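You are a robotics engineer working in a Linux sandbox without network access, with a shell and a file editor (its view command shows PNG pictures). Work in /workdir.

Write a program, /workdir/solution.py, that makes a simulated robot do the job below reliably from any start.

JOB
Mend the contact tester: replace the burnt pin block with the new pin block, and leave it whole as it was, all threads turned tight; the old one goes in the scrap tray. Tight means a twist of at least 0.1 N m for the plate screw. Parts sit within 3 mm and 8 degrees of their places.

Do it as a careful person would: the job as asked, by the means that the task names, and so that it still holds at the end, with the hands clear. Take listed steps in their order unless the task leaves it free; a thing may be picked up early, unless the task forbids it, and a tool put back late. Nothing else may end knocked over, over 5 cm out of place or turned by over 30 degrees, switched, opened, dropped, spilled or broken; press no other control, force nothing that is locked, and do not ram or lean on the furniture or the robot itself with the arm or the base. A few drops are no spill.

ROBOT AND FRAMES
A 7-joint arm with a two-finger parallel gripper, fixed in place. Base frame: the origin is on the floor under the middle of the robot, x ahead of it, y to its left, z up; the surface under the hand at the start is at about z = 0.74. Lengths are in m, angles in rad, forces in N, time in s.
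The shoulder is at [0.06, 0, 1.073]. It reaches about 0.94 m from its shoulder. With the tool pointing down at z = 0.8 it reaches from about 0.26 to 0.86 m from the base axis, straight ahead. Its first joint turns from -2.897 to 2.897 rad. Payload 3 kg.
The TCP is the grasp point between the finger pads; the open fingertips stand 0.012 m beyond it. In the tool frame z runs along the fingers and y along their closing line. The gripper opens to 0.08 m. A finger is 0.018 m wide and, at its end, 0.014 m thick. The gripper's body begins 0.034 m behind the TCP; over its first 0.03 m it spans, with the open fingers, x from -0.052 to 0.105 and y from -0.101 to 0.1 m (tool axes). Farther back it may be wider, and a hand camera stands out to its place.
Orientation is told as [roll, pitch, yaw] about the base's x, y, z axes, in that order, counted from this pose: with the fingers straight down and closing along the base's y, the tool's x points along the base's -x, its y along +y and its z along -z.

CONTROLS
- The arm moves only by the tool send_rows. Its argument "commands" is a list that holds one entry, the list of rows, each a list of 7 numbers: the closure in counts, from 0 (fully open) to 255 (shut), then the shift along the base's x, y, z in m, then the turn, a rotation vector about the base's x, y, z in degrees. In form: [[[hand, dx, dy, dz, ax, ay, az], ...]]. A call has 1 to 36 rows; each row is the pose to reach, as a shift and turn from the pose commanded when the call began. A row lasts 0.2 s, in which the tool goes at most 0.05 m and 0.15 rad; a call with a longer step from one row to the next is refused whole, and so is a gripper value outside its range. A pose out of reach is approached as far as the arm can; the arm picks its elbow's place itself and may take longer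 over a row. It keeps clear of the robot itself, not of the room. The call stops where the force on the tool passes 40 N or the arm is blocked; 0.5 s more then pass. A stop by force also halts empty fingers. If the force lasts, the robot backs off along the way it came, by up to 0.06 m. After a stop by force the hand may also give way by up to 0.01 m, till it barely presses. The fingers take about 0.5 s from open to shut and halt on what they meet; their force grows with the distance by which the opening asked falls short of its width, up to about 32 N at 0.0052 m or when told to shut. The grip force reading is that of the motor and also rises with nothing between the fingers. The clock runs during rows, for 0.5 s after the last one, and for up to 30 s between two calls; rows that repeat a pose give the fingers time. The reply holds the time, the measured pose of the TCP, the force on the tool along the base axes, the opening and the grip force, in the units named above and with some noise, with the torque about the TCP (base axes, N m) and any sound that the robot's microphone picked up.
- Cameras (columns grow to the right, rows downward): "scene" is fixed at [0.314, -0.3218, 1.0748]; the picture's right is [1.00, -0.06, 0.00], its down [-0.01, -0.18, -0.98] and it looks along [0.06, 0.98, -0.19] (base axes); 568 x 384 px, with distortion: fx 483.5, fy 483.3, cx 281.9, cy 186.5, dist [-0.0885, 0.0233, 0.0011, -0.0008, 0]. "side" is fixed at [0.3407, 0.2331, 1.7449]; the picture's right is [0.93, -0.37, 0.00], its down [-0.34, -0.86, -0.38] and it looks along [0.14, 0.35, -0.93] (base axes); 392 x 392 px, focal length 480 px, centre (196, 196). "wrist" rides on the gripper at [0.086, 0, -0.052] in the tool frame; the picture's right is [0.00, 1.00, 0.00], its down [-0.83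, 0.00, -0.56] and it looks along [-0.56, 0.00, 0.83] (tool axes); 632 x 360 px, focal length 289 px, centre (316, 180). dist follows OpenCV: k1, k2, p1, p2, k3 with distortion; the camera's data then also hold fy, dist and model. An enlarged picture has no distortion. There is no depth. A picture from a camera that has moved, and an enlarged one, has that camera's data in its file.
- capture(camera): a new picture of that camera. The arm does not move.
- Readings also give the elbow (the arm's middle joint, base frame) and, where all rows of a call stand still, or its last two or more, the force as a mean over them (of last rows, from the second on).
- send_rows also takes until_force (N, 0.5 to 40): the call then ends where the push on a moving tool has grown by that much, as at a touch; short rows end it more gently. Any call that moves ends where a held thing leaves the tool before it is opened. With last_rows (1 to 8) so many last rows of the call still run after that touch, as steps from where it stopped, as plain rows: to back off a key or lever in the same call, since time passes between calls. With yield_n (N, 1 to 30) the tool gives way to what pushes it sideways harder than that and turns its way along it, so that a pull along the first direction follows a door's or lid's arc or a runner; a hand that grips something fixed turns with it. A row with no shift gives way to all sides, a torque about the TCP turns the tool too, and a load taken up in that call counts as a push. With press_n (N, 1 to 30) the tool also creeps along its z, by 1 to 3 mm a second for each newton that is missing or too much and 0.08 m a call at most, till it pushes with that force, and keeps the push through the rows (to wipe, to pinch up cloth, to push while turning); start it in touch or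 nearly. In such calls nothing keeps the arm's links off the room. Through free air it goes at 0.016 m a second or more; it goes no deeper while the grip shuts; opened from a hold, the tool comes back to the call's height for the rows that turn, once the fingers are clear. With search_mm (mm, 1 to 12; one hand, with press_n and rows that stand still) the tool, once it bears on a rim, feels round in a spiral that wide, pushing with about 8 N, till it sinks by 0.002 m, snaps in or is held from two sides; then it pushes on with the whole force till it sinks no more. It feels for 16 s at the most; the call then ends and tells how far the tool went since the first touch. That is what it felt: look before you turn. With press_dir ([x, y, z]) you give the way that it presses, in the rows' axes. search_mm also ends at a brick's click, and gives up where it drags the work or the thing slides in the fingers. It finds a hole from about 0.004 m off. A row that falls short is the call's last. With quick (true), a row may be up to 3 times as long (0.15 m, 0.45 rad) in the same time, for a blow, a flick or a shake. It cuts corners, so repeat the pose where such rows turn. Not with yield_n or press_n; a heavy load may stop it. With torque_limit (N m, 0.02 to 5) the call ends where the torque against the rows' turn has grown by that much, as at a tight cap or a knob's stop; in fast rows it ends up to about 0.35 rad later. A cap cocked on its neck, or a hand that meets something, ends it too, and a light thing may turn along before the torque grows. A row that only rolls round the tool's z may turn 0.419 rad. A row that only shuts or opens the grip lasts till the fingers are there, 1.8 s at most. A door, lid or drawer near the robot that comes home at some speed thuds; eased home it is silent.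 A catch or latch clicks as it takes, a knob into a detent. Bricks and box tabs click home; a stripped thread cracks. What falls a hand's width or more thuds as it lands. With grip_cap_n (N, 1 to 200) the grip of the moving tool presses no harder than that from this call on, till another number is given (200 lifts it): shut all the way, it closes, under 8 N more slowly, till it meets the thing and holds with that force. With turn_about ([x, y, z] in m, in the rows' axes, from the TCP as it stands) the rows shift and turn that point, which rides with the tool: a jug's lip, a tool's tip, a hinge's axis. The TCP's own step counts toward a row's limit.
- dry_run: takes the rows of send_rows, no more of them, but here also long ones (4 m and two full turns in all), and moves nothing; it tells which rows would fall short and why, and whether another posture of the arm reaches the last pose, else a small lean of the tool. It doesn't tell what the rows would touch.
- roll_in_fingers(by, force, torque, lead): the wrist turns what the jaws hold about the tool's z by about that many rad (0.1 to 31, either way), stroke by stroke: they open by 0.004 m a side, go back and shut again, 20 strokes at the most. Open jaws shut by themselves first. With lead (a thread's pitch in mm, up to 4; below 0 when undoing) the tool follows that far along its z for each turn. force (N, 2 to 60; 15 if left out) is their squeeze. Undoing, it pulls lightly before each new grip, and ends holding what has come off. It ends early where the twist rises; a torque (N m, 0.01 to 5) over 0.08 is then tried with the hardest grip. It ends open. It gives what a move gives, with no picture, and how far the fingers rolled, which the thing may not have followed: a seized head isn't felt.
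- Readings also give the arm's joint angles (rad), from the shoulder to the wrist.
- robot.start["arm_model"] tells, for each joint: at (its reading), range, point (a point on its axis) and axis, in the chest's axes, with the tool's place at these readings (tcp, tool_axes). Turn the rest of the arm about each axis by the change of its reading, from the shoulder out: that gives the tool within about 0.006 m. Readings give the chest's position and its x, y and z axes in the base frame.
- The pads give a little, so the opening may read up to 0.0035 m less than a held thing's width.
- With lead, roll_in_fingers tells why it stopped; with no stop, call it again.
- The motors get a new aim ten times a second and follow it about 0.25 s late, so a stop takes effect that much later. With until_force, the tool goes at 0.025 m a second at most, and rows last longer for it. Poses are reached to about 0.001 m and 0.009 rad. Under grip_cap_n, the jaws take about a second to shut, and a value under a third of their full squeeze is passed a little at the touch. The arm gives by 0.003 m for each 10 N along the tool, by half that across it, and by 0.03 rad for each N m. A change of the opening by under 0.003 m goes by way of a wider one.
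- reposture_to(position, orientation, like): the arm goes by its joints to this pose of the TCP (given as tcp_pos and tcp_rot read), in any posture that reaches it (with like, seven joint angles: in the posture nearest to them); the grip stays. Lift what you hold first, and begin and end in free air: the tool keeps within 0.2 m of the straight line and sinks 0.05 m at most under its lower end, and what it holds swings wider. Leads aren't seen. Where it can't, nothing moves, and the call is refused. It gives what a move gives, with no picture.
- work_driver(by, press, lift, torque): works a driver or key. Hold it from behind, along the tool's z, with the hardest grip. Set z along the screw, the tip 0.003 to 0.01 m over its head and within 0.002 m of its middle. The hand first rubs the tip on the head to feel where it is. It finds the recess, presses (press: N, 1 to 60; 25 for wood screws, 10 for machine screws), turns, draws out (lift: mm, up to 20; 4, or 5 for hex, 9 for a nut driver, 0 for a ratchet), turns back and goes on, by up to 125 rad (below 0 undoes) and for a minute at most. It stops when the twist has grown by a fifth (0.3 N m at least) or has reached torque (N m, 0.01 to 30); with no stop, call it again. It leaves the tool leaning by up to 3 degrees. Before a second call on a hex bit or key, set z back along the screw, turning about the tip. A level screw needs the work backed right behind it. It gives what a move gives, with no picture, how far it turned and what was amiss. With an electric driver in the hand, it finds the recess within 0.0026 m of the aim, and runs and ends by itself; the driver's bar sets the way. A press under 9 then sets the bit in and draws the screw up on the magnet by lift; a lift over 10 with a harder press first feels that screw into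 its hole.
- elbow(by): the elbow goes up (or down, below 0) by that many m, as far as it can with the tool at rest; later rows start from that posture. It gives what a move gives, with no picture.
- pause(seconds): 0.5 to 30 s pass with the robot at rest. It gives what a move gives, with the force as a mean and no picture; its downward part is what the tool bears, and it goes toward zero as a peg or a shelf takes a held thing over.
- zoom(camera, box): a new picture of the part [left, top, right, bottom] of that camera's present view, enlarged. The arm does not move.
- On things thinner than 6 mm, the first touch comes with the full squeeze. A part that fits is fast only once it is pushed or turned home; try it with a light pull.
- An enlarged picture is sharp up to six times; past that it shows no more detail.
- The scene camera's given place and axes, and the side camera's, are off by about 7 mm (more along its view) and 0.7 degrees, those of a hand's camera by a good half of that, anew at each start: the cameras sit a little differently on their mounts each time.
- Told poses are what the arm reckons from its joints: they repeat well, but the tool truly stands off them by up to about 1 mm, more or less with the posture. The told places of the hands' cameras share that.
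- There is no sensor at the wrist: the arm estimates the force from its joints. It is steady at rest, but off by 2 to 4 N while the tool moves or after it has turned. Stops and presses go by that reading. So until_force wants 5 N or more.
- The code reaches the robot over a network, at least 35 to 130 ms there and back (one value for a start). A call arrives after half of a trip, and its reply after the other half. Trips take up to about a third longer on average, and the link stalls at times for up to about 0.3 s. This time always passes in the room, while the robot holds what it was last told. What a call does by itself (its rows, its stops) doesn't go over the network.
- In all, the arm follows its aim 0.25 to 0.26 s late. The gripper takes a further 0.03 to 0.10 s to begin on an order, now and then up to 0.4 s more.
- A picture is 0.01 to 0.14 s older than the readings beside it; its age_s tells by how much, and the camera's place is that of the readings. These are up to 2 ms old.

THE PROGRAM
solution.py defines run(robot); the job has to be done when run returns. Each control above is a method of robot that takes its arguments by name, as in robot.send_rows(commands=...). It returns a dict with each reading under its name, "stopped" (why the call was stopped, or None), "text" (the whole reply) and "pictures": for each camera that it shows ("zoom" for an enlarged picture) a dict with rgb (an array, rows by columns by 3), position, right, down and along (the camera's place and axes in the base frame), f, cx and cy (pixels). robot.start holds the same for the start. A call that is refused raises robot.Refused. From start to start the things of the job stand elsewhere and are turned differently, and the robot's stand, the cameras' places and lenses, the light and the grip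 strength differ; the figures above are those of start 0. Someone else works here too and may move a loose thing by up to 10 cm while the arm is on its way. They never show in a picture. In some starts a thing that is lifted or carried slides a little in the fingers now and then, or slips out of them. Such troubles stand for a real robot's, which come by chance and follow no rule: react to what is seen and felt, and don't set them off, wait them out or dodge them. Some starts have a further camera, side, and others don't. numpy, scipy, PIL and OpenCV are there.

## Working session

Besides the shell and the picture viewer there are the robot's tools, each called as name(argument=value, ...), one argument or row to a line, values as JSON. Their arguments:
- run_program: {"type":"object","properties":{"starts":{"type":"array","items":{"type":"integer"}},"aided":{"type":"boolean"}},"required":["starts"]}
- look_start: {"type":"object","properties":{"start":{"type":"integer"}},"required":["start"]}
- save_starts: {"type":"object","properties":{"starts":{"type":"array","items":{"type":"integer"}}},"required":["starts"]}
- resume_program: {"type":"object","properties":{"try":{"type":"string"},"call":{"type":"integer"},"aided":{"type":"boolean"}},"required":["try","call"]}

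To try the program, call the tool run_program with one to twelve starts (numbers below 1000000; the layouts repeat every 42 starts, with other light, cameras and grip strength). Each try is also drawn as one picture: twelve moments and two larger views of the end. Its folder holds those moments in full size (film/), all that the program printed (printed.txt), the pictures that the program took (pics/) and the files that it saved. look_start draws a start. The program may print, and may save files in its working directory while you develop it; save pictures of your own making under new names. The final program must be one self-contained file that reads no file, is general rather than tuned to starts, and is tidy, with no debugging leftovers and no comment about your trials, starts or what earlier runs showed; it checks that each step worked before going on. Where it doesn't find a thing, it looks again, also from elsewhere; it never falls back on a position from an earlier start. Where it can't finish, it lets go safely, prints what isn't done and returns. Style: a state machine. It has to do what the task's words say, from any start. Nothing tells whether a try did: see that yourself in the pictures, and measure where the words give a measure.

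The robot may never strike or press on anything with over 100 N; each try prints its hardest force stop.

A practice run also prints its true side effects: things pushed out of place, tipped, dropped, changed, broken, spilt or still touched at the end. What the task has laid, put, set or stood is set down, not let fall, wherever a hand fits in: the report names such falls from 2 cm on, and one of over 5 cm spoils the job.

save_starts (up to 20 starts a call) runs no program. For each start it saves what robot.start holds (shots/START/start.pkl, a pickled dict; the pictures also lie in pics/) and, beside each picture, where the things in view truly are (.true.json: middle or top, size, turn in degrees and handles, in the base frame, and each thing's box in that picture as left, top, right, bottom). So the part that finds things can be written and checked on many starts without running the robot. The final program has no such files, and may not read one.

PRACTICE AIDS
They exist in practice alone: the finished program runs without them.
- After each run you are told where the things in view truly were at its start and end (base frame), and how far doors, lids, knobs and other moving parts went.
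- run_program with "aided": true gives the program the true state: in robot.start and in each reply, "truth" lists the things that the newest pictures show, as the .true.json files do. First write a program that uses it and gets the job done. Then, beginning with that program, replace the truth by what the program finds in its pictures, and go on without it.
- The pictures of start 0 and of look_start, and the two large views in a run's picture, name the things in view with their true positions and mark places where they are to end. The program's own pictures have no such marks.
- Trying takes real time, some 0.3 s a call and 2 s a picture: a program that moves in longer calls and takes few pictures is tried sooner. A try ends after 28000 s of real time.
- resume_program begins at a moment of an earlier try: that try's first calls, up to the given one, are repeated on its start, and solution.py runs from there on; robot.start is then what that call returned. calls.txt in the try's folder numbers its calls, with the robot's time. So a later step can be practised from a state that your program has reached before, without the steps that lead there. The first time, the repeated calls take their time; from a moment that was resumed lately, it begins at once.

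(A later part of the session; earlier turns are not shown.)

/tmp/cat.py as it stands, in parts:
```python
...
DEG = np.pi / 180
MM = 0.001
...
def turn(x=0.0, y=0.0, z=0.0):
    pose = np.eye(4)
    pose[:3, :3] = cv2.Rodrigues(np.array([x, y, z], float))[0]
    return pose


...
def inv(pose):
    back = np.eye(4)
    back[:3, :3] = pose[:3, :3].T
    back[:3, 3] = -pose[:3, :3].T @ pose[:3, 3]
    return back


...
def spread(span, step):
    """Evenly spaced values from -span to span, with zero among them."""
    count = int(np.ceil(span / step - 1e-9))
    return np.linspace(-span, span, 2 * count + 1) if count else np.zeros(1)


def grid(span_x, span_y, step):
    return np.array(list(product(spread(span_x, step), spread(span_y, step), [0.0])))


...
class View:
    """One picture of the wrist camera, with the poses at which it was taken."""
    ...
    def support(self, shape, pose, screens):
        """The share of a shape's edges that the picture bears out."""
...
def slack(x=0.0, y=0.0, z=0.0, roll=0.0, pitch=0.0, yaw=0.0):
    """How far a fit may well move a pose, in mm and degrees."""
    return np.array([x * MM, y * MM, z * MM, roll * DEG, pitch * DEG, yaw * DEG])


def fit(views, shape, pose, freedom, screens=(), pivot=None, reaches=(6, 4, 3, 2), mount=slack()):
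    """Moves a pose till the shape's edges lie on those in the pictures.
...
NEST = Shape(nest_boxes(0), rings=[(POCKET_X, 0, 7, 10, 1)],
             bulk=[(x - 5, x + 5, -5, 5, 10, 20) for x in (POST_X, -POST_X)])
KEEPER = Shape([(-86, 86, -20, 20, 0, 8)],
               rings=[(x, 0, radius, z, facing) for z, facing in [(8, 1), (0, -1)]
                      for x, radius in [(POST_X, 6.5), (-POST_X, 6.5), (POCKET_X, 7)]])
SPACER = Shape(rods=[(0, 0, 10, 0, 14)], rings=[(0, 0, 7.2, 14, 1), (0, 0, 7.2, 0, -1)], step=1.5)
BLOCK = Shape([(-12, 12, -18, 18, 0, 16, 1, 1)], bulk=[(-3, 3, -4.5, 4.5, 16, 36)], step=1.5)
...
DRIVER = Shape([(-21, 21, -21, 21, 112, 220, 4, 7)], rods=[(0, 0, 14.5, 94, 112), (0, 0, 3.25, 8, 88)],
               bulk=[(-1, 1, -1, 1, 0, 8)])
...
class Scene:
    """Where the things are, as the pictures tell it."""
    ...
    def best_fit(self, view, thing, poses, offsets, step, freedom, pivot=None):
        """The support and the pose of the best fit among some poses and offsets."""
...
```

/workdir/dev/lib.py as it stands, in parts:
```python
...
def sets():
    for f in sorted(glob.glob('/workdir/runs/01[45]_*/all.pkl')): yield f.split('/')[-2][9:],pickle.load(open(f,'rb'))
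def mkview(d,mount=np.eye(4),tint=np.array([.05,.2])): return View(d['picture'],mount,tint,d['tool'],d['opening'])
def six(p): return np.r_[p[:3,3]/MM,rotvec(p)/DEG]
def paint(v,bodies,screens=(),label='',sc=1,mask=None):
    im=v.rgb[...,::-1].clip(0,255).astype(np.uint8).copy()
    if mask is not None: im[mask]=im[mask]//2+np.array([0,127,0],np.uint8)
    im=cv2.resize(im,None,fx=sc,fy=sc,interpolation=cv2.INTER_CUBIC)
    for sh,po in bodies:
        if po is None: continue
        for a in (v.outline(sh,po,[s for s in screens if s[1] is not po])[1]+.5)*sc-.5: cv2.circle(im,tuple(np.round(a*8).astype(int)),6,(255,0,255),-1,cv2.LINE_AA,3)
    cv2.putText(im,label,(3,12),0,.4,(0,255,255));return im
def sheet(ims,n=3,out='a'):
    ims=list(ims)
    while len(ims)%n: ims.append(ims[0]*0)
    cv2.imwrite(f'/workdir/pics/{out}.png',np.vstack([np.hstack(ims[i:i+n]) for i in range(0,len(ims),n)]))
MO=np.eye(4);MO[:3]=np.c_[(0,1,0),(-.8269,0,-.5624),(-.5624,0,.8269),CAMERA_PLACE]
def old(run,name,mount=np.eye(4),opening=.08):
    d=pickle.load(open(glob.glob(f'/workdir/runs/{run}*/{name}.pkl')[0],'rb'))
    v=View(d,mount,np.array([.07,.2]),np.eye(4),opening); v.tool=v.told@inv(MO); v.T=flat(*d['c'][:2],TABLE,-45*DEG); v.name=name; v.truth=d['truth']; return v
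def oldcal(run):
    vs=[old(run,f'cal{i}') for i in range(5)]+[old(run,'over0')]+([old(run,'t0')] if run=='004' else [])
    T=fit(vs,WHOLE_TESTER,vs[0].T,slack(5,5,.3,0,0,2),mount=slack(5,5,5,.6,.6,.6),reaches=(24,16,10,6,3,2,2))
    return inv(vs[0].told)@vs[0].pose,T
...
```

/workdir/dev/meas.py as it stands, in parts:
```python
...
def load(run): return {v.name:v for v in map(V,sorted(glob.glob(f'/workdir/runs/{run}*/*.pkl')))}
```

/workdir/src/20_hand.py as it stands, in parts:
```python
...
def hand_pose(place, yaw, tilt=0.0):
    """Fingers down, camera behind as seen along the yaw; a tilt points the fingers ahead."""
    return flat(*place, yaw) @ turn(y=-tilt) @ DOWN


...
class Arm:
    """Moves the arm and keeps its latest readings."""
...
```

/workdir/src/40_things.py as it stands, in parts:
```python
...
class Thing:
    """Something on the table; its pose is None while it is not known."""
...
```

View /workdir/start0/pics/000_scene.png

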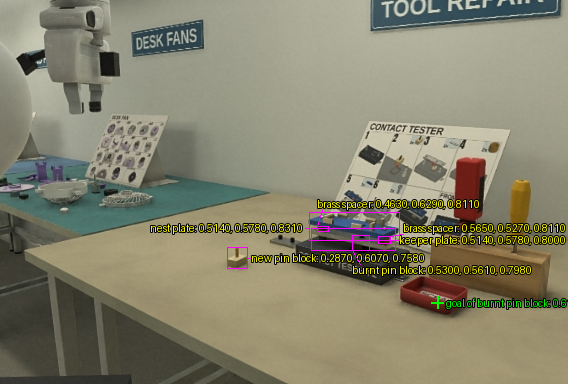

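```bash
cd /workdir && sed -i 's/^DRIVER = Shape.*$/DRIVER = Shape([(-20.6, 20.6, -20.5, 20.5, 112.2, 219.9, 4.5, 5)], rods=[(0, 0, 14.4, 94, 112), (0, 0, 3.25, 8, 84)],/' src/40_things.py && cd dev && time python t4.py
```

```text
38 tester 0.60 [-5.  3. -0.] |iver [0.62][ 0. -2.]-3 |rack [0.77] |tray [0.77 0.82][-1. -1.]-1 |flet [0.7][-21.  -4.]0 |tand [0.72][ 2. -1.]1 |lock [0.64 0.7 ][-0. -1.]1 3.9
0 tester 0.72 [-2. -3.  0.] |iver [0.65][-1.  0.]-1 |rack [0.8] |tray [0.76 0.85][-1.  1.]0 |flet [0.72][-19. -10.]0 |tand [0.9][-1.  1.]0 |lock [0.78 0.73][-1.  1.]1 5.1
10 tester 0.65 [ 3.  3. -0.] |iver [0.61][-1. -1.]-1 |rack [0.85] |tray [0.58 0.82][-3.  0.]0 |flet [0.74][-17. -15.]0 |tand [0.69][-2.  1.]0 |lock [0.75 0.73][-2.  1.]0 11.4
18 tester 0.63 [2. 0. 0.] |iver [0.63][2. 0.]-2 |rack [0.8] |tray [0.85 0.9 ][0. 1.]0 |flet [0.65][-14. -14.]1 |tand [0.77][1. 2.]1 |lock [0.58 0.54][1. 1.]1 5.1
25 tester 0.72 [ 7.  0. -0.] |iver [0.64][1. 1.]0 |rack [0.87] |tray [0.81 0.75][-0. -1.]0 |flet [0.72][-13. -16.]1 |tand [0.82][-1.  1.]0 |lock [0.74 0.55][-1.  1.]1 9.3
34 tester 0.70 [ 1. 11. -0.] |iver [0.64][ 2. -0.]0 |rack [0.8] |tray [0.8  0.65][-0.  0.]0 |flet [0.7][-14. -15.]-1 |tand [0.8][1. 1.]0 |lock [0.84 0.6 ][1. 1.]-1 12.2
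39 tester 0.69 [-1.  3.  1.] |iver [0.63][ 1. -1.]-1 |rack [0.86] |tray [0.82 0.78][-2. -3.]0 |flet [0.7][-15. -16.]0 |tand [0.67][-0. -1.]0 |lock [0.78 0.58][ 0. -0.]5 9.3
5 tester 0.75 [ 4. -4. -0.] |iver [0.62][2. 1.]-3 |rack [0.78] |tray [0.79 0.8 ][1. 0.]0 |flet [0.72][-14. -16.]0 |tand [0.89][-0. -1.]1 |lock [0.79 0.8 ][-1. -1.]0 6.2
7 tester 0.64 [-2. -0. -0.] |iver [0.64][ 3. -1.]0 |rack [0.8] |tray [0.81 0.79][-1.  3.]89 |flet [0.52][-10. -12.]2 |tand [0.81][ 1. -1.]-1 |lock [0.6  0.48][275. -97.]18 8.6
real	1m12.325s
user	1m10.573s
sys	0m1.323s
```

View /workdir/pics/a.png

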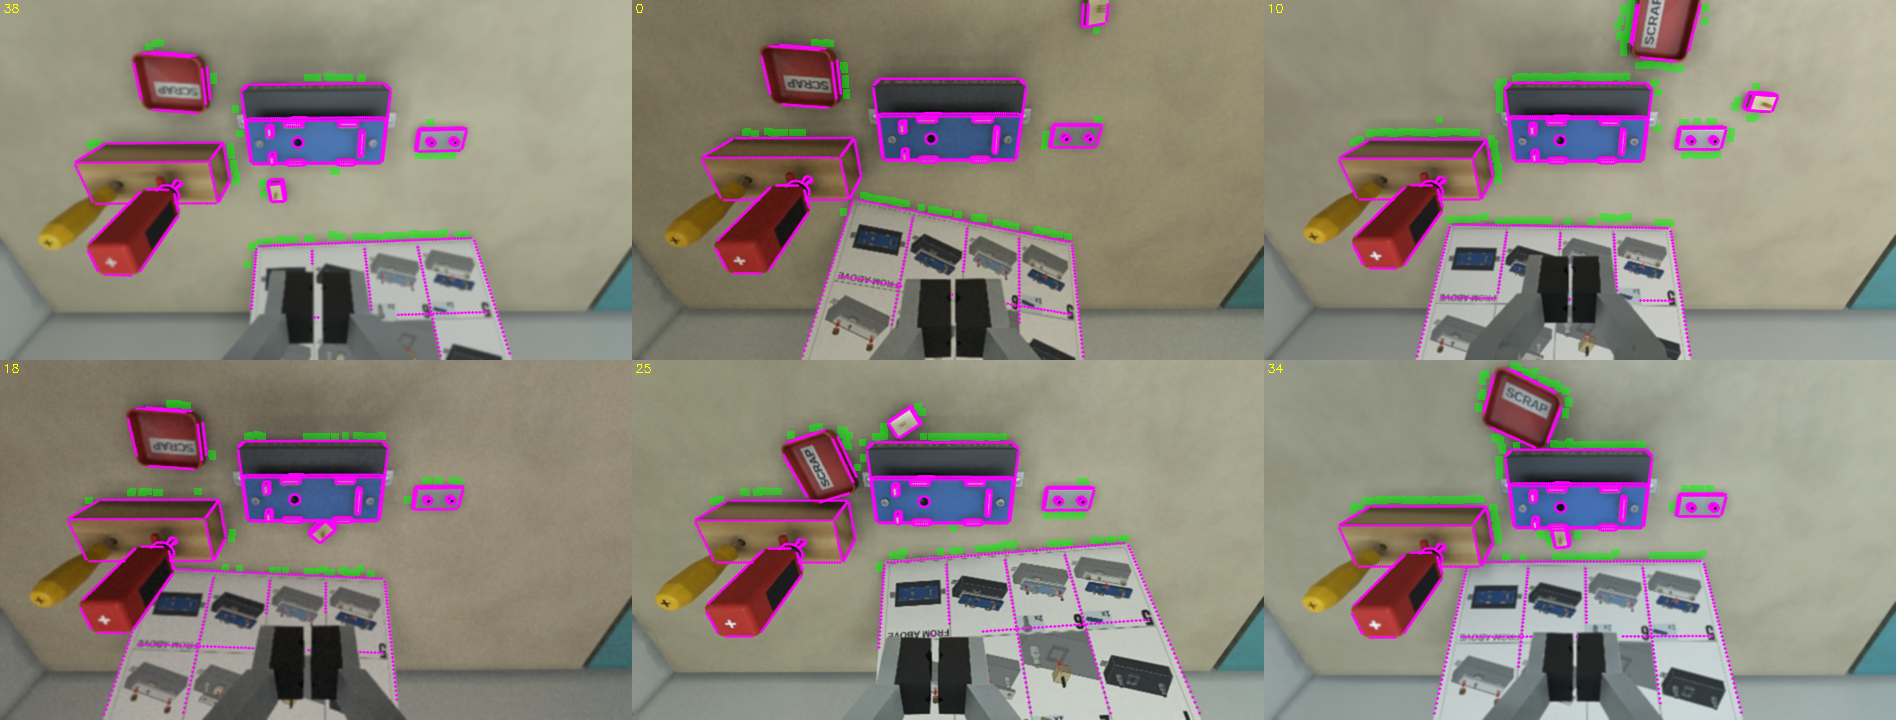

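```bash
cd /workdir && ls runs/008_start37 runs/012_start4 runs/007_start37 runs/005_start37| tr '\n' ' '; echo; cat runs/011_start37/printed.txt | cut -c1-170 | head -50; cd dev; cat > t6.py <<'E'
from lib import *
mount,T=oldcal('004');m2,T2=oldcal('012')
ims=[paint(old('008',k,mount),[],label=k) for k in('new1','keeper1','spacer1','plate1')]+[paint(old('012',k,m2),[],label=k) for k in ('g0','d0')]
sheet(ims)
E
python t6.py
```

```text
runs/005_start37: calls.txt film film.png h0.pkl h0.png h0w.pkl h0w.png h1.pkl h1.png h2.pkl h2.png h3.pkl h3.png h3s.pkl h3s.png p0.pkl p0.png p1.pkl p1.png pics printed.txt solution.py  runs/007_start37: a0.pkl a0.png a1.pkl a1.png a2.pkl a2.png calls.txt e0.pkl e0.png e1.pkl e1.png e2.pkl e2.png e3.pkl e3.png e4.pkl e4.png e5.pkl e5.png e6.pkl e6.png e7.pkl e7.png e8.pkl e8.png e9.pkl e9.png film film.png k0.pkl k0.png k1.pkl k1.png k2.pkl k2.png k3.pkl k3.png k3s.pkl k3s.png k4.pkl k4.png pics printed.txt solution.py sp0a.pkl sp0a.png sp0b.pkl sp0b.png sp0c.pkl sp0c.png sp0d.pkl sp0d.png sp1a.pkl sp1a.png sp1b.pkl sp1b.png sp1c.pkl sp1c.png sp1d.pkl sp1d.png  runs/008_start37: brass0.pkl brass0.png brass1.pkl brass1.png calls.txt film film.png h-0.072a.pkl h-0.072a.png h-0.072b.pkl h-0.072b.png h0.072a.pkl h0.072a.png h0.072b.pkl h0.072b.png keeper0.pkl keeper0.png keeper1.pkl keeper1.png new0.pkl new0.png new1.pkl new1.png pics plate0.pkl plate0.png plate1.pkl plate1.png printed.txt solution.py spacer0.pkl spacer0.png spacer1.pkl spacer1.png  runs/012_start4: cal0.pkl cal0.png cal1.pkl cal1.png cal2.pkl cal2.png cal3.pkl cal3.png cal4.pkl cal4.png calls.txt closed.pkl closed.png d0.pkl d0.png film film.png g0.pkl g0.png g1.pkl g1.png g2.pkl g2.png g3.pkl g3.png open.pkl open.png over0.pkl over0.png pics printed.txt solution.py 
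 187.4 [ 0.0717 -0.0003  1.0793] [-0.   0.1 89.9] F [ 1.5 -3.2 -2.2] T -0.13 o 0.0418 28.1   
 188.3 [0.0716 0.0001 1.0408] [-0.   0.1 89.9] F [ 0.2 -2.9 -2.5] T -0.08 o 0.0418 27.7   
drive 220.7 [0.0736 0.0013 1.0155] [ 0.5  0.3 90. ] F [ 0.1 -1.2 -4.8] T -0.1 o 0.0418 28.3 the force on the tool passed its limit at 40 N (the readings are from after th
    plate screw [-0.0721 -0.0001  0.828 ] {'yaw': 133.0, 'tilt': 0}
    plate screw [ 0.0722 -0.0001  0.822 ] {'yaw': -143.0, 'tilt': 0}
    electric cross screw [0.0729 0.0049 0.984 ] {'yaw': 135.0, 'tilt': 2}
    electric cross screw [0.0722 0.0013 0.88  ] {'now': 9795.6}
still 222.2 [0.0739 0.0013 1.0167] [ 0.5  0.4 90. ] F [ 0.3 -1.8 -1.7] T -0.04 o 0.0418 28.1   
still 223.6 [0.0739 0.0013 1.0167] [ 0.5  0.4 90. ] F [ 0.4 -1.9 -1.8] T -0.06 o 0.0418 27.8   
press5 225.3 [0.0738 0.0017 1.0151] [ 0.5  0.4 90. ] F [ 0.8 -2.3  0.9] T 0.01 o 0.0418 27.7   
press5 227.1 [0.0739 0.0016 1.0148] [ 0.5  0.4 90. ] F [ 0.7 -2.   3.3] T 0.06 o 0.0418 28.1   
press12 228.9 [0.074  0.0021 1.0156] [ 0.5  0.3 90.2] F [ 0.4 -3.4 11.6] T 0.02 o 0.0418 28.7   
press12 229.6 [0.0738 0.0022 1.0148] [ 0.4  0.4 90.1] F [ 2.2 -2.3 -1.5] T 0.07 o 0.0418 28.8 stopped in row 1: the force on the tool passed its limit at 40 N (the readin
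press12 231.3 [0.074  0.0023 1.0148] [ 0.5  0.4 90.1] F [ 1.7 -1.1  0. ] T 0.01 o 0.0418 27.5 stopped in row 6: the force on the tool passed its limit at 40 N (the readin
press12 233.2 [0.0736 0.0033 1.0158] [ 0.5  0.4 90.4] F [ 1.4 -1.4  0.7] T 0.02 o 0.0418 27.8 stopped in row 6: the force on the tool passed its limit at 40 N (the readin
    plate screw [-0.0721 -0.0001  0.828 ] {'yaw': 133.0, 'tilt': 0}
    plate screw [ 0.0722 -0.0001  0.822 ] {'yaw': -160.0, 'tilt': 0}
    electric cross screw [0.0729 0.0063 0.983 ] {'yaw': 136.0, 'tilt': 2}
    electric cross screw [0.0729 0.0021 0.879 ] {'now': 9275.3}
 234.9 [0.0733 0.0032 1.0455] [ 0.5  0.6 90.4] F [-0.2 -1.2 -3.3] T -0.16 o 0.0418 27.9   
 237.2 [-0.0721 -0.0004  1.0794] [ 0.   0.1 90.2] F [ 0.6 -3.1 -2.7] T -0.09 o 0.0418 28.1   
 239.2 [-0.0723 -0.0013  1.0377] [ 0.   0.1 90.2] F [ 1.6 -2.3 -2.4] T -0.02 o 0.0418 27.9   
still 240.5 [-0.0721 -0.0013  1.0377] [ 0.   0.1 90.2] F [ 1.5 -2.3 -2.4] T -0.05 o 0.0418 28.3   
press5 244.1 [-0.0723 -0.0008  1.0239] [ 0.   0.1 90.2] F [ 0.9 -1.2  0.9] T -0.03 o 0.0418 28.3   
press7 247.7 [-0.0719 -0.0006  1.0215] [-0.  -0.6 90.2] F [0.8 0.5 2. ] T -0.01 o 0.0418 27.5   
press12 251.2 [-0.0719 -0.0006  1.018 ] [-0.1 -0.5 90.2] F [1.8 0.2 6.7] T 0.13 o 0.0418 27.4   
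press12 254.8 [-0.0723 -0.0011  1.0149] [-0.1 -0.3 90.3] F [ 2.  -1.8  7.8] T 0.11 o 0.042 28.1   
press12 258.4 [-0.0725 -0.0014  1.0148] [-0.2 -0.1 90.3] F [ 2.  -2.   7.8] T 0.28 o 0.0418 28.0   
press12 260.4 [-0.0725 -0.0013  1.0154] [-0.2 -0.1 90.9] F [ 1.8 -1.3 -0.6] T -0.01 o 0.0418 28.0 stopped in row 5: the force on the tool passed its limit at 40 N (the re
press12 262.0 [-0.0725 -0.0011  1.0145] [-0.2  0.  91. ] F [ 2.3 -2.3 -1.5] T 0.04 o 0.0418 27.8 stopped in row 6: the force on the tool passed its limit at 40 N (the rea
press12 264.2 [-0.0719 -0.0011  1.0145] [-0.1  0.  91. ] F [ 2.5 -2.3 -1.4] T 0.05 o 0.0418 27.7 stopped in row 8: the force on the tool passed its limit at 40 N (the rea
    plate screw [-0.0721 -0.0001  0.822 ] {'yaw': 35.0, 'tilt': 0}
    plate screw [ 0.0722 -0.0001  0.822 ] {'yaw': -160.0, 'tilt': 0}
    electric cross screw [-0.0728  0.0021  0.982 ] {'yaw': 136.0, 'tilt': 1}
    electric cross screw [-0.0721  0.0013  0.878 ] {'now': 5652.7}
```

View /workdir/pics/a.png

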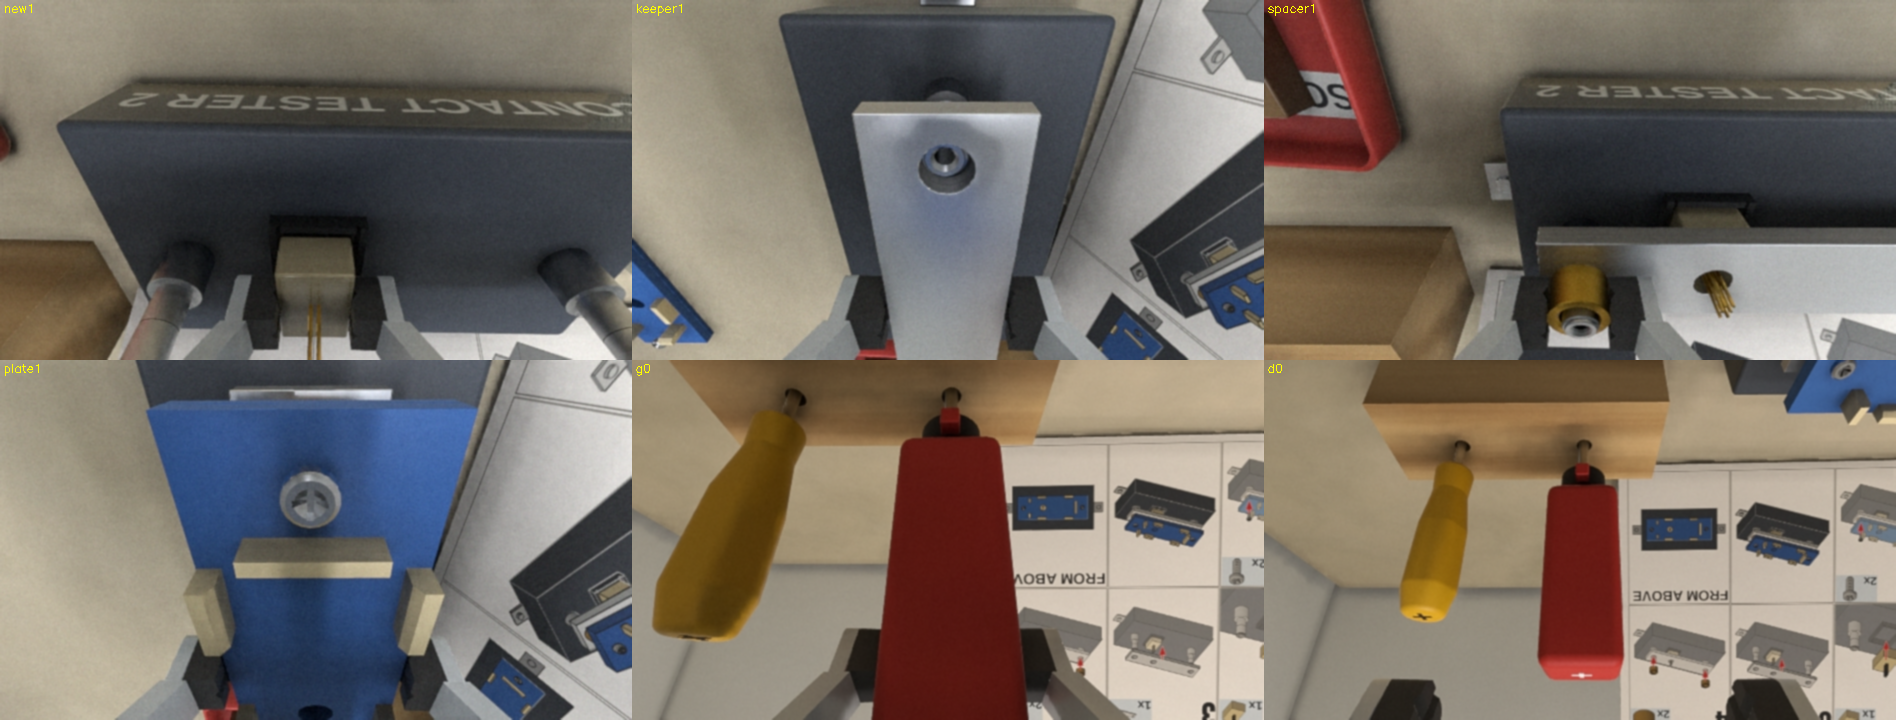

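```bash
cd /workdir/dev; cat > t6.py <<'E'
from lib import *
mount,T=oldcal('004');m2,T2=oldcal('012')
name,d=next(sets())
for k in ('front','cal0'): p=d[k]['picture']; v=mkview(d[k]); print(p['f'],p['cx'],p['cy'],six(inv(MO)@inv(v.tool)@v.told),list(p))
ims=[]
for run,m,k,sh,g in [('008',mount,'new',BLOCK,hand_pose((0,0,.019),90*DEG)),('008',mount,'keeper',KEEPER,hand_pose((-.006,0,.013),0)),('008',mount,'spacer',SPACER,hand_pose((0,0,.0135),0)),('008',mount,'brass',SPACER,hand_pose((0,0,.0135),0)),('008',mount,'plate',NEST,hand_pose((-.006,0,.013),0)),('012',m2,'g',DRIVER,hand_pose((0,0,.199),0,28*DEG)),('005',mount,'h',DRIVER,hand_pose((0,0,.198),0))]:
  for i in range(4 if sh is DRIVER else 2):
    w={'new':24,'keeper':40,'spacer':20,'brass':20,'plate':58}.get(k,42)
    v=old(run,f'{k}{i}',m,w*MM); S=Scene(); th=Thing('x',sh); hold=inv(g)
    poses=[v.tool@turn(y=p)@hold for p in spread(8*DEG,2*DEG)]
    s,p=S.best_fit(v,th,poses,grid(.008,.008,.001)[:,[0,2,1]]@v.tool[:3,:3].T,.001,slack(2,.3,2,.3,3,.3),v.tool)
    p2=fit([v],sh,v.tool@hold,slack(1,.3,1,.3,1,.3),(),v.tool)
    print(k,i,round(v.focal),'%.2f'%s,six(inv(v.tool)@p@g),'| %.2f'%v.support(sh,p2,()),six(inv(v.tool)@p2@g), six(inv(T if run!='012' else T2)@p)[:3])
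    if i==0: ims.append(paint(v,[(sh,p)],label=k))
sheet(ims[:3]+ims[4:])
E
python t6.py; cat ../runs/012_start4/printed.txt | cut -c1-150 | tail -32
```

```text
289.1 316.0 180.0 [-0.08 -0.47 -0.32  0.1   0.09  0.08] ['position', 'right', 'down', 'along', 'f', 'cx', 'cy', 'age_s', 'rgb']
407.9 316.0 197.6 [ 0.1  -0.55 -0.78  0.08 -0.01  0.03] ['position', 'right', 'down', 'along', 'f', 'cx', 'cy', 'age_s', 'rgb']
new 0 289 0.84 [ 0.17 -0.01 -0.61 -0.03  0.93  0.  ] | 0.84 [ 0.13 -0.01 -0.58 -0.04  0.83  0.01] [24.81  1.08 70.11]
new 1 289 0.85 [ 0.59  0.01 -0.98 -0.01  1.36 -0.04] | 0.81 [ 0.62  0.02 -0.37 -0.06 -0.59 -0.03] [24.67 -0.33 45.77]
keeper 0 289 0.58 [ 3.71 -0.11 -0.63  0.01  0.19 -0.19] | 0.46 [ 0.2  -0.08 -0.66  0.04  0.15 -0.2 ] [-16.3    1.27  85.52]
keeper 1 289 0.54 [ 4.58 -0.11 -0.56  0.03 -1.94 -0.16] | 0.46 [-1.13 -0.1  -0.61  0.01 -1.74 -0.18] [-16.99   0.96  80.56]
spacer 0 289 0.76 [ 0.4  -0.1  -0.59 -0.08  0.01 -0.  ] | 0.75 [ 0.19 -0.1  -0.46 -0.08 -0.05 -0.  ] [73.12 -0.28 94.1 ]
spacer 1 289 0.69 [-0.   -0.13 -0.26 -0.05 -0.14  0.  ] | 0.68 [ 0.2  -0.12 -0.39 -0.05 -0.01 -0.  ] [72.84 -0.08 65.03]
brass 0 289 0.76 [ 1.03 -0.09 -0.33  0.04 -0.1  -0.  ] | 0.75 [ 0.7  -0.1  -0.14  0.06 -0.13  0.  ] [-71.95   0.68  93.59]
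brass 1 289 0.70 [ 0.42 -0.06 -0.03  0.02  1.44  0.  ] | 0.69 [ 0.32 -0.07  0.03 -0.    1.1  -0.  ] [-71.78   0.41  80.07]
plate 0 289 0.72 [-0.26 -0.05 -0.36  0.11  0.12 -0.6 ] | 0.72 [-0.26 -0.05 -0.35  0.11  0.12 -0.6 ] [  0.65   1.   108.08]
plate 1 289 0.72 [-0.26 -0.06 -0.37  0.17  0.02 -0.49] | 0.72 [-0.26 -0.05 -0.37  0.17  0.03 -0.49] [ 0.76  0.59 78.75]
g 0 289 0.66 [-2.   -0.43  1.31 -0.37  1.07 -0.03] | 0.65 [-1.67 -0.44  1.13 -0.39  0.74 -0.03] [203.19  68.     7.02]
g 1 433 0.77 [-2.11 -0.34  0.97 -0.29  1.21 -0.07] | 0.75 [-1.72 -0.34  0.93 -0.28  0.83 -0.07] [169.89  26.6  120.59]
g 2 1156 0.57 [-4.07 -0.02  4.18 -0.17  2.47  0.01] | 0.38 [-0.1   0.02 -0.05 -0.12 -0.04  0.05] [169.84  25.5  118.84]
g 3 1156 0.60 [-2.91  0.13  1.75 -0.14  1.87 -0.08] | 0.43 [-0.03  0.17  0.02 -0.06 -0.09 -0.01] [ 71.94 -33.92 120.9 ]
h 0 1156 0.54 [ 0.83 -0.05 -8.54  0.    0.27  0.  ] | 0.46 [ 0.87 -0.02  0.21  0.   -0.5   0.01] [202.18  67.14 180.41]
h 1 1724 0.24 [ 3.26 -0.11  5.38  0.06 -2.01 -0.  ] | 0.22 [-0.11  0.07  0.17  0.12 -0.17  0.  ] [71.89  3.84 91.54]
h 2 1724 0.36 [-1.07  0.04  7.41  0.13 -0.05 -0.  ] | 0.30 [-0.1  -0.03  0.17  0.08 -0.06  0.  ] [72.36  0.57 88.4 ]
h 3 1735 0.30 [-2.46 -0.1   5.72  0.05 -0.13  0.01] | 0.24 [-0.08 -0.    0.11  0.09 -0.12 -0.  ] [ 72.06   2.5  120.2 ]
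push 39.7 [0.2023 0.0354 0.8482] [ -0.3 -54.8  90.1] F [ 0.3 -0.8 -1.5] T 0.06 o 0.0 22.5  {'heard': 'click'} 
 40.8 [ 0.2028 -0.0198  0.8602] [  0.  -55.2  90.2] F [-0.4  3.8 -0.5] T -0.08 o 0.0 22.5   
 43.2 [ 0.2028 -0.0198  1.0003] [ -0.2 -27.9  90. ] F [-0.3  1.3 -1.4] T -0.12 o 0.08 0.1   
 44.5 [0.2026 0.0496 0.9894] [ -0.2 -27.9  90. ] F [ 0.2  1.3 -0.7] T -0.01 o 0.08 0.1   
 46.2 [0.2029 0.0704 0.9463] [ -0.3 -28.1  90. ] F [-1.1  1.8  0. ] T -0.14 o 0.08 0.0   
0.6932687653474788 [0.901, 1.086, -0.593, 0.974, 0.813, 0.778, -0.541]
 48.0 [0.2026 0.0704 0.9461] [ -0.2 -28.   90. ] F [-1.2  2.2  0.1] T -0.16 o 0.0422 40.1   
 50.7 [0.2025 0.0711 1.0296] [ -0.2 -28.   90. ] F [-1.   2.8 -4.3] T -0.11 o 0.042 39.5   
0.7002044242128891 [0.885, 1.009, -0.616, 0.895, 0.74, 0.915, -0.473]
 52.0 [0.17   0.0298 1.0596] [  0.  -27.8  90. ] F [ 0.3  2.3 -4.7] T -0.07 o 0.042 39.3   
    electric cross screw [0.1696 0.0315 1.012 ] {'yaw': -44.0, 'tilt': 1}
    electric cross screw [0.1689 0.0293 0.908 ] {'now': 0.0}
 53.6 [ 0.0724 -0.0297  1.0597] [  0.  -27.8  90. ] F [ 0.8  0.9 -5.2] T 0.13 o 0.042 39.0   
 54.6 [0.0718 0.0003 1.0597] [  0.  -27.9  90. ] F [-0.3  2.8 -4.1] T -0.03 o 0.042 39.8   
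 55.6 [0.0718 0.0003 1.0337] [  0.  -27.8  90. ] F [-2.3  1.8 -2.9] T -0.14 o 0.042 39.1   
still 56.9 [0.0718 0.0003 1.0339] [  0.  -27.8  90. ] F [-1.8  2.1 -2.8] T -0.11 o 0.042 39.3   
    electric cross screw [0.0713 0.0025 0.986 ] {'yaw': -44.0, 'tilt': 1}
    electric cross screw [ 0.0713 -0.0004  0.882 ] {'now': 0.0}
press5 59.2 [ 0.0722 -0.0001  1.0294] [ -0.1 -28.1  90. ] F [1.4 2.3 0.3] T -0.03 o 0.042 39.3   
press5 61.3 [0.0723 0.     1.0294] [ -0.1 -28.   90. ] F [0.9 2.5 1.6] T -0.06 o 0.042 39.5   
press12 63.5 [ 0.0726 -0.0005  1.0319] [ -0.  -28.2  89.9] F [-0.2  2.6 11.3] T -0.13 o 0.042 38.9   
press12 65.7 [0.0725 0.     1.0354] [ -0.1 -28.1  90. ] F [-0.   1.4  9.7] T -0.1 o 0.042 39.3   
press12 67.8 [ 0.0726 -0.0001  1.0354] [ -0.1 -28.1  90. ] F [0.3 2.  8.9] T -0.09 o 0.042 38.8   
press12 70.0 [ 0.0728 -0.0004  1.0354] [  0.  -28.2  90. ] F [-0.1  2.7  8. ] T -0.09 o 0.042 39.1   
press12 72.1 [ 0.0725 -0.0004  1.0354] [ -0.1 -28.2  90. ] F [0.4 2.3 9.9] T -0.08 o 0.042 39.2   
press12 74.3 [ 0.0727 -0.0004  1.0354] [  0.  -28.1  90. ] F [-0.1  2.8  9.1] T -0.1 o 0.042 39.5   
press12 76.5 [ 0.0727 -0.0004  1.0354] [  0.  -28.1  90. ] F [-0.1  2.8  8. ] T -0.1 o 0.042 39.7   
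press12 78.6 [ 0.0727 -0.0004  1.0354] [  0.  -28.1  90. ] F [-0.4  2.3  9.1] T -0.08 o 0.042 38.6   
 80.6 [ 0.0722 -0.0004  1.0499] [ -0.  -27.8  90. ] F [-1.2  3.  -4.1] T -0.14 o 0.042 39.0   
    plate screw [-0.0722  0.0004  0.822 ] {'yaw': -45.0, 'tilt': 0}
    electric cross screw [0.0721 0.0018 1.002 ] {'yaw': -45.0, 'tilt': 1}
    electric cross screw [ 0.0713 -0.0004  0.898 ] {'now': 9359.0}
```

View /workdir/pics/a.png

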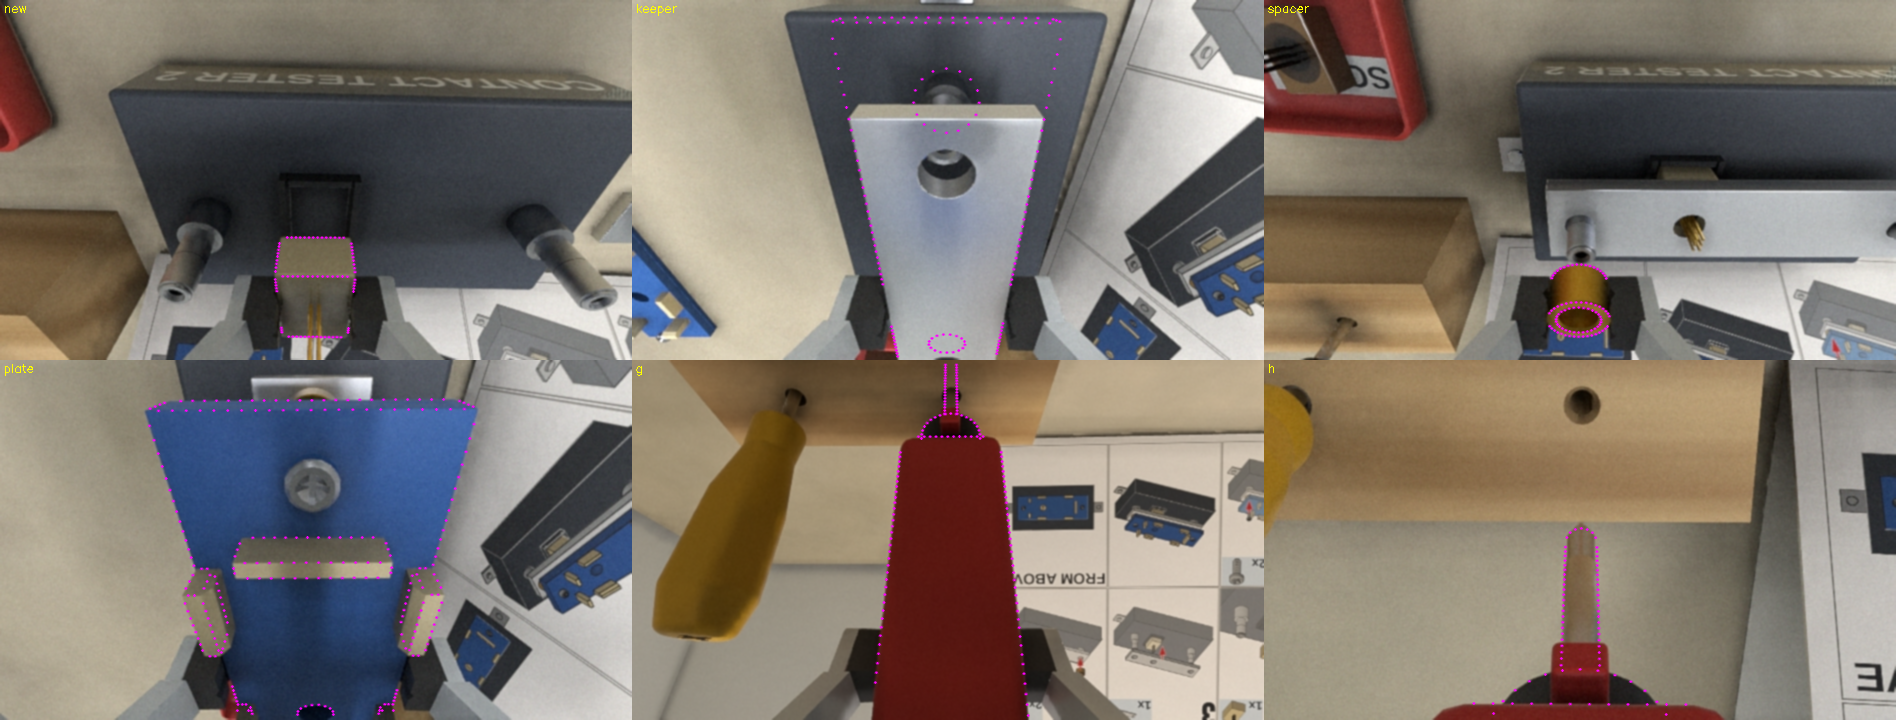

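```bash
cd /workdir/dev; cat > t7.py <<'E'
from lib import *
for s in (0,1,2,4,5,37,38):
    d=pickle.load(open(f'../shots/{s}/start.pkl','rb'))
    class R: start=d
    a=Arm(R); v=View(d['pictures']['wrist'],np.eye(4),0,a.pose,.08)
    print(s,six(inv(MO)@inv(a.pose)@v.told),d['pictures']['wrist']['f'],d['pictures']['wrist']['position'],d['pictures']['wrist']['down'],d['tcp_pos'],d['tcp_rot'])
for n,d in list(sets())[:3]:
  for k in d:
    if k!='T': v=mkview(d[k]); print(n,k,six(inv(v.tool)@v.told@inv(MO)))
ims=[]
cal=pickle.load(open('cal.pkl','rb'))
for n,d in sets():
    if n in('7','5','39'): ims+=[paint(mkview(d[k]),[],label=n+k) for k in('front','back')]
sheet(ims[0::2]+ims[1::2])
E
python t7.py; cat xlib.py | head -40
```

```text
0 [ 0.27 -0.8  -0.42 -0.11 -0.03  0.02] 289.1 [-0.03  0.46  1.12] [0.83 0.   0.56] [0.0574, 0.4601, 1.0648] [0.0, 0.0, 0.002]
1 [-0.3   0.8   0.42  0.04 -0.07 -0.03] 289.1 [0.3  0.05 1.17] [0.83 0.   0.56] [0.3844, 0.0551, 1.1228] [0.0, 0.0, 0.0]
2 [-0.67 -0.19 -0.25 -0.02  0.06 -0.  ] 289.1 [0.31 0.12 1.16] [ 0.83 -0.    0.56] [0.3934, 0.1177, 1.1128] [0.002, 0.0, -0.002]
4 [-0.1   0.69  0.23 -0.01 -0.01 -0.05] 289.1 [0.06 0.43 1.08] [0.83 0.   0.56] [0.1407, 0.4327, 1.0327] [0.0, 0.0, 0.0]
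5 [ 0.77  0.61  0.17 -0.06 -0.05 -0.02] 289.1 [0.12 0.47 1.11] [ 0.83 -0.    0.56] [0.2064, 0.4638, 1.0586] [-0.002, 0.0, -0.005]
37 [ 0.   -0.58 -0.39  0.1  -0.01 -0.07] 289.1 [0.32 0.26 1.1 ] [0.83 0.   0.56] [0.4117, 0.2565, 1.0443] [0.0, 0.0, 0.0]
38 [-0.06 -0.61 -0.17  0.02  0.02  0.07] 289.1 [0.32 0.04 1.12] [ 0.83 -0.    0.56] [0.4061, 0.0366, 1.0654] [0.0, 0.0, -0.003]
38 s45 [ 0.58  0.65  0.2  -0.15  0.05  0.04]
38 s0 [ 0.69 -0.03  0.16 -0.09  0.01  0.01]
38 front [ 0.66 -0.    0.15 -0.12  0.1   0.02]
38 back [ 0.69 -0.04 -0.28 -0.1   0.07  0.01]
38 cal0 [ 0.96  0.07 -0.21 -0.01  0.08  0.03]
38 cal1 [ 0.49 -0.71 -0.07  0.09  0.03  0.02]
38 cal2 [ 0.75 -0.22  0.09 -0.08  0.06  0.01]
38 cal4 [-0.09  0.47 -0.61 -0.01 -0.03  0.01]
0 s45 [ 0.05  0.81 -0.23  0.13 -0.08 -0.01]
0 front [-0.1   0.98 -0.32  0.11 -0.03  0.06]
0 back [ 0.06  0.52 -0.01  0.1  -0.11  0.05]
0 cal0 [ 0.08  0.85 -0.15  0.08  0.01 -0.04]
0 cal1 [ 0.32  0.63 -0.14 -0.09 -0.19 -0.07]
0 cal2 [ 0.01  0.75 -0.29  0.02 -0.11  0.03]
0 cal3 [-0.61  0.16 -0.16  0.03  0.03  0.04]
0 cal4 [-0.18 -0.41 -0.47  0.02  0.13  0.07]
10 s45 [0.51 0.3  1.15 0.1  0.12 0.09]
10 front [-0.    0.39  1.39  0.01  0.07  0.03]
10 back [ 0.51  0.38  0.85  0.01 -0.06  0.01]
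10 cal0 [ 0.37  0.23  0.91  0.03  0.12 -0.01]
10 cal1 [-0.02 -0.7   0.94  0.12 -0.02 -0.03]
10 cal2 [ 0.13  0.21  1.33  0.02 -0.01  0.1 ]
10 cal3 [-0.93  0.93  0.58 -0.03  0.04  0.04]
10 cal4 [-1.56  0.66  0.9  -0.13 -0.01  0.11]
import numpy as np, cv2, pickle
from scipy.spatial.transform import Rotation as Rot
np.set_printoptions(precision=4,suppress=True,linewidth=200)
R0=np.diag([-1.,1,-1])
def Rz(a): return Rot.from_euler('z',a,degrees=True).as_matrix()
def Ry(a): return Rot.from_euler('y',a,degrees=True).as_matrix()
class X:
    def __init__(s,robot,c,yaw,g=0):
        s.rb=robot; s.c=np.array([*c,0.]); s.F=Rz(yaw); s.g=g; s.sync(robot.start)
    def sync(s,r):
        s.p=s.F.T@(np.array(r['tcp_pos'])-s.c); s.R=s.F.T@Rot.from_euler('xyz',r['tcp_rot']).as_matrix()@R0
    def show(s,r,tag=''):
        p=s.F.T@(np.array(r['tcp_pos'])-s.c)
        e=Rot.from_matrix(s.F.T@Rot.from_euler('xyz',r['tcp_rot']).as_matrix()).as_euler('xyz',degrees=True)
        ex={k:v for k,v in r.items() if k[:7]!='stopped' and k not in ['stopped','text','time_s','tcp_pos','tcp_rot','ft_force','wrist_torque','opening','grip_force','joint angles','elbow',"joints allow a turn about the tool's z of",'chest position','chest axes','stops so far','mean force','truth','pictures']}
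        tx=[l for l in r['text'].split('\n') if l.split(':')[0] not in r]
        print(tag,r['time_s'],p,np.round(e,1),'F',np.round(s.F.T@r['ft_force'],1),'T',r['wrist_torque'][2],'o',r['opening'],r['grip_force'],(r['stopped'] or '')[:90],ex or '',tx or '')
    def go(s,p=None,R=None,g=None,v=.04,hold=1,tag='',**kw):
        p=s.p if p is None else np.array(p,float); R=s.R if R is None else R
        if g is not None: s.g=g
        d=s.F@(p-s.p); w=s.F@Rot.from_matrix(R@s.R.T).as_rotvec()
        n=int(max(np.linalg.norm(d)/v,np.linalg.norm(w)/.13))+1
        n=min(n,36-hold)
        rows=[[s.g,*(d*(i+1)/n),*np.degrees(w*(i+1)/n)] for i in range(n)]
        rows=[[float(x) for x in q] for q in rows+rows[-1:]*hold]
        r=s.rb.send_rows(commands=[rows],**kw); s.p=p;s.R=R
        if r['stopped'] or 'press_n' in kw: s.sync(r)
        s.show(r,tag); return r
    def by(s,d,**kw): return s.go(s.p+np.array(d),**kw)
    def ori(s,yaw,tilt=0): return Rz(yaw)@Ry(-tilt)@R0
    def aim(s,cam,tgt):
        cam=np.array(cam);d=np.array(tgt)-cam
        R=s.ori(np.degrees(np.arctan2(d[1],d[0])),np.degrees(np.arctan2(np.hypot(d[0],d[1]),-d[2]))-34.3)
        return s.go(cam-R@np.array([.086,0,-.052]),R)
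    def save(s,name,z,r):
        z=dict(z);z['truth']=r.get('truth');z['c']=s.c;z['F']=s.F
        pickle.dump(z,open(name+'.pkl','wb'));cv2.imwrite(name+'.png',z['rgb'][...,::-1])
    def shot(s,name,tgt=None,k=1,cam='wrist'):
        if tgt is None:
            r=s.rb.capture(camera=cam);return s.save(name,r['pictures'][cam],r)
```

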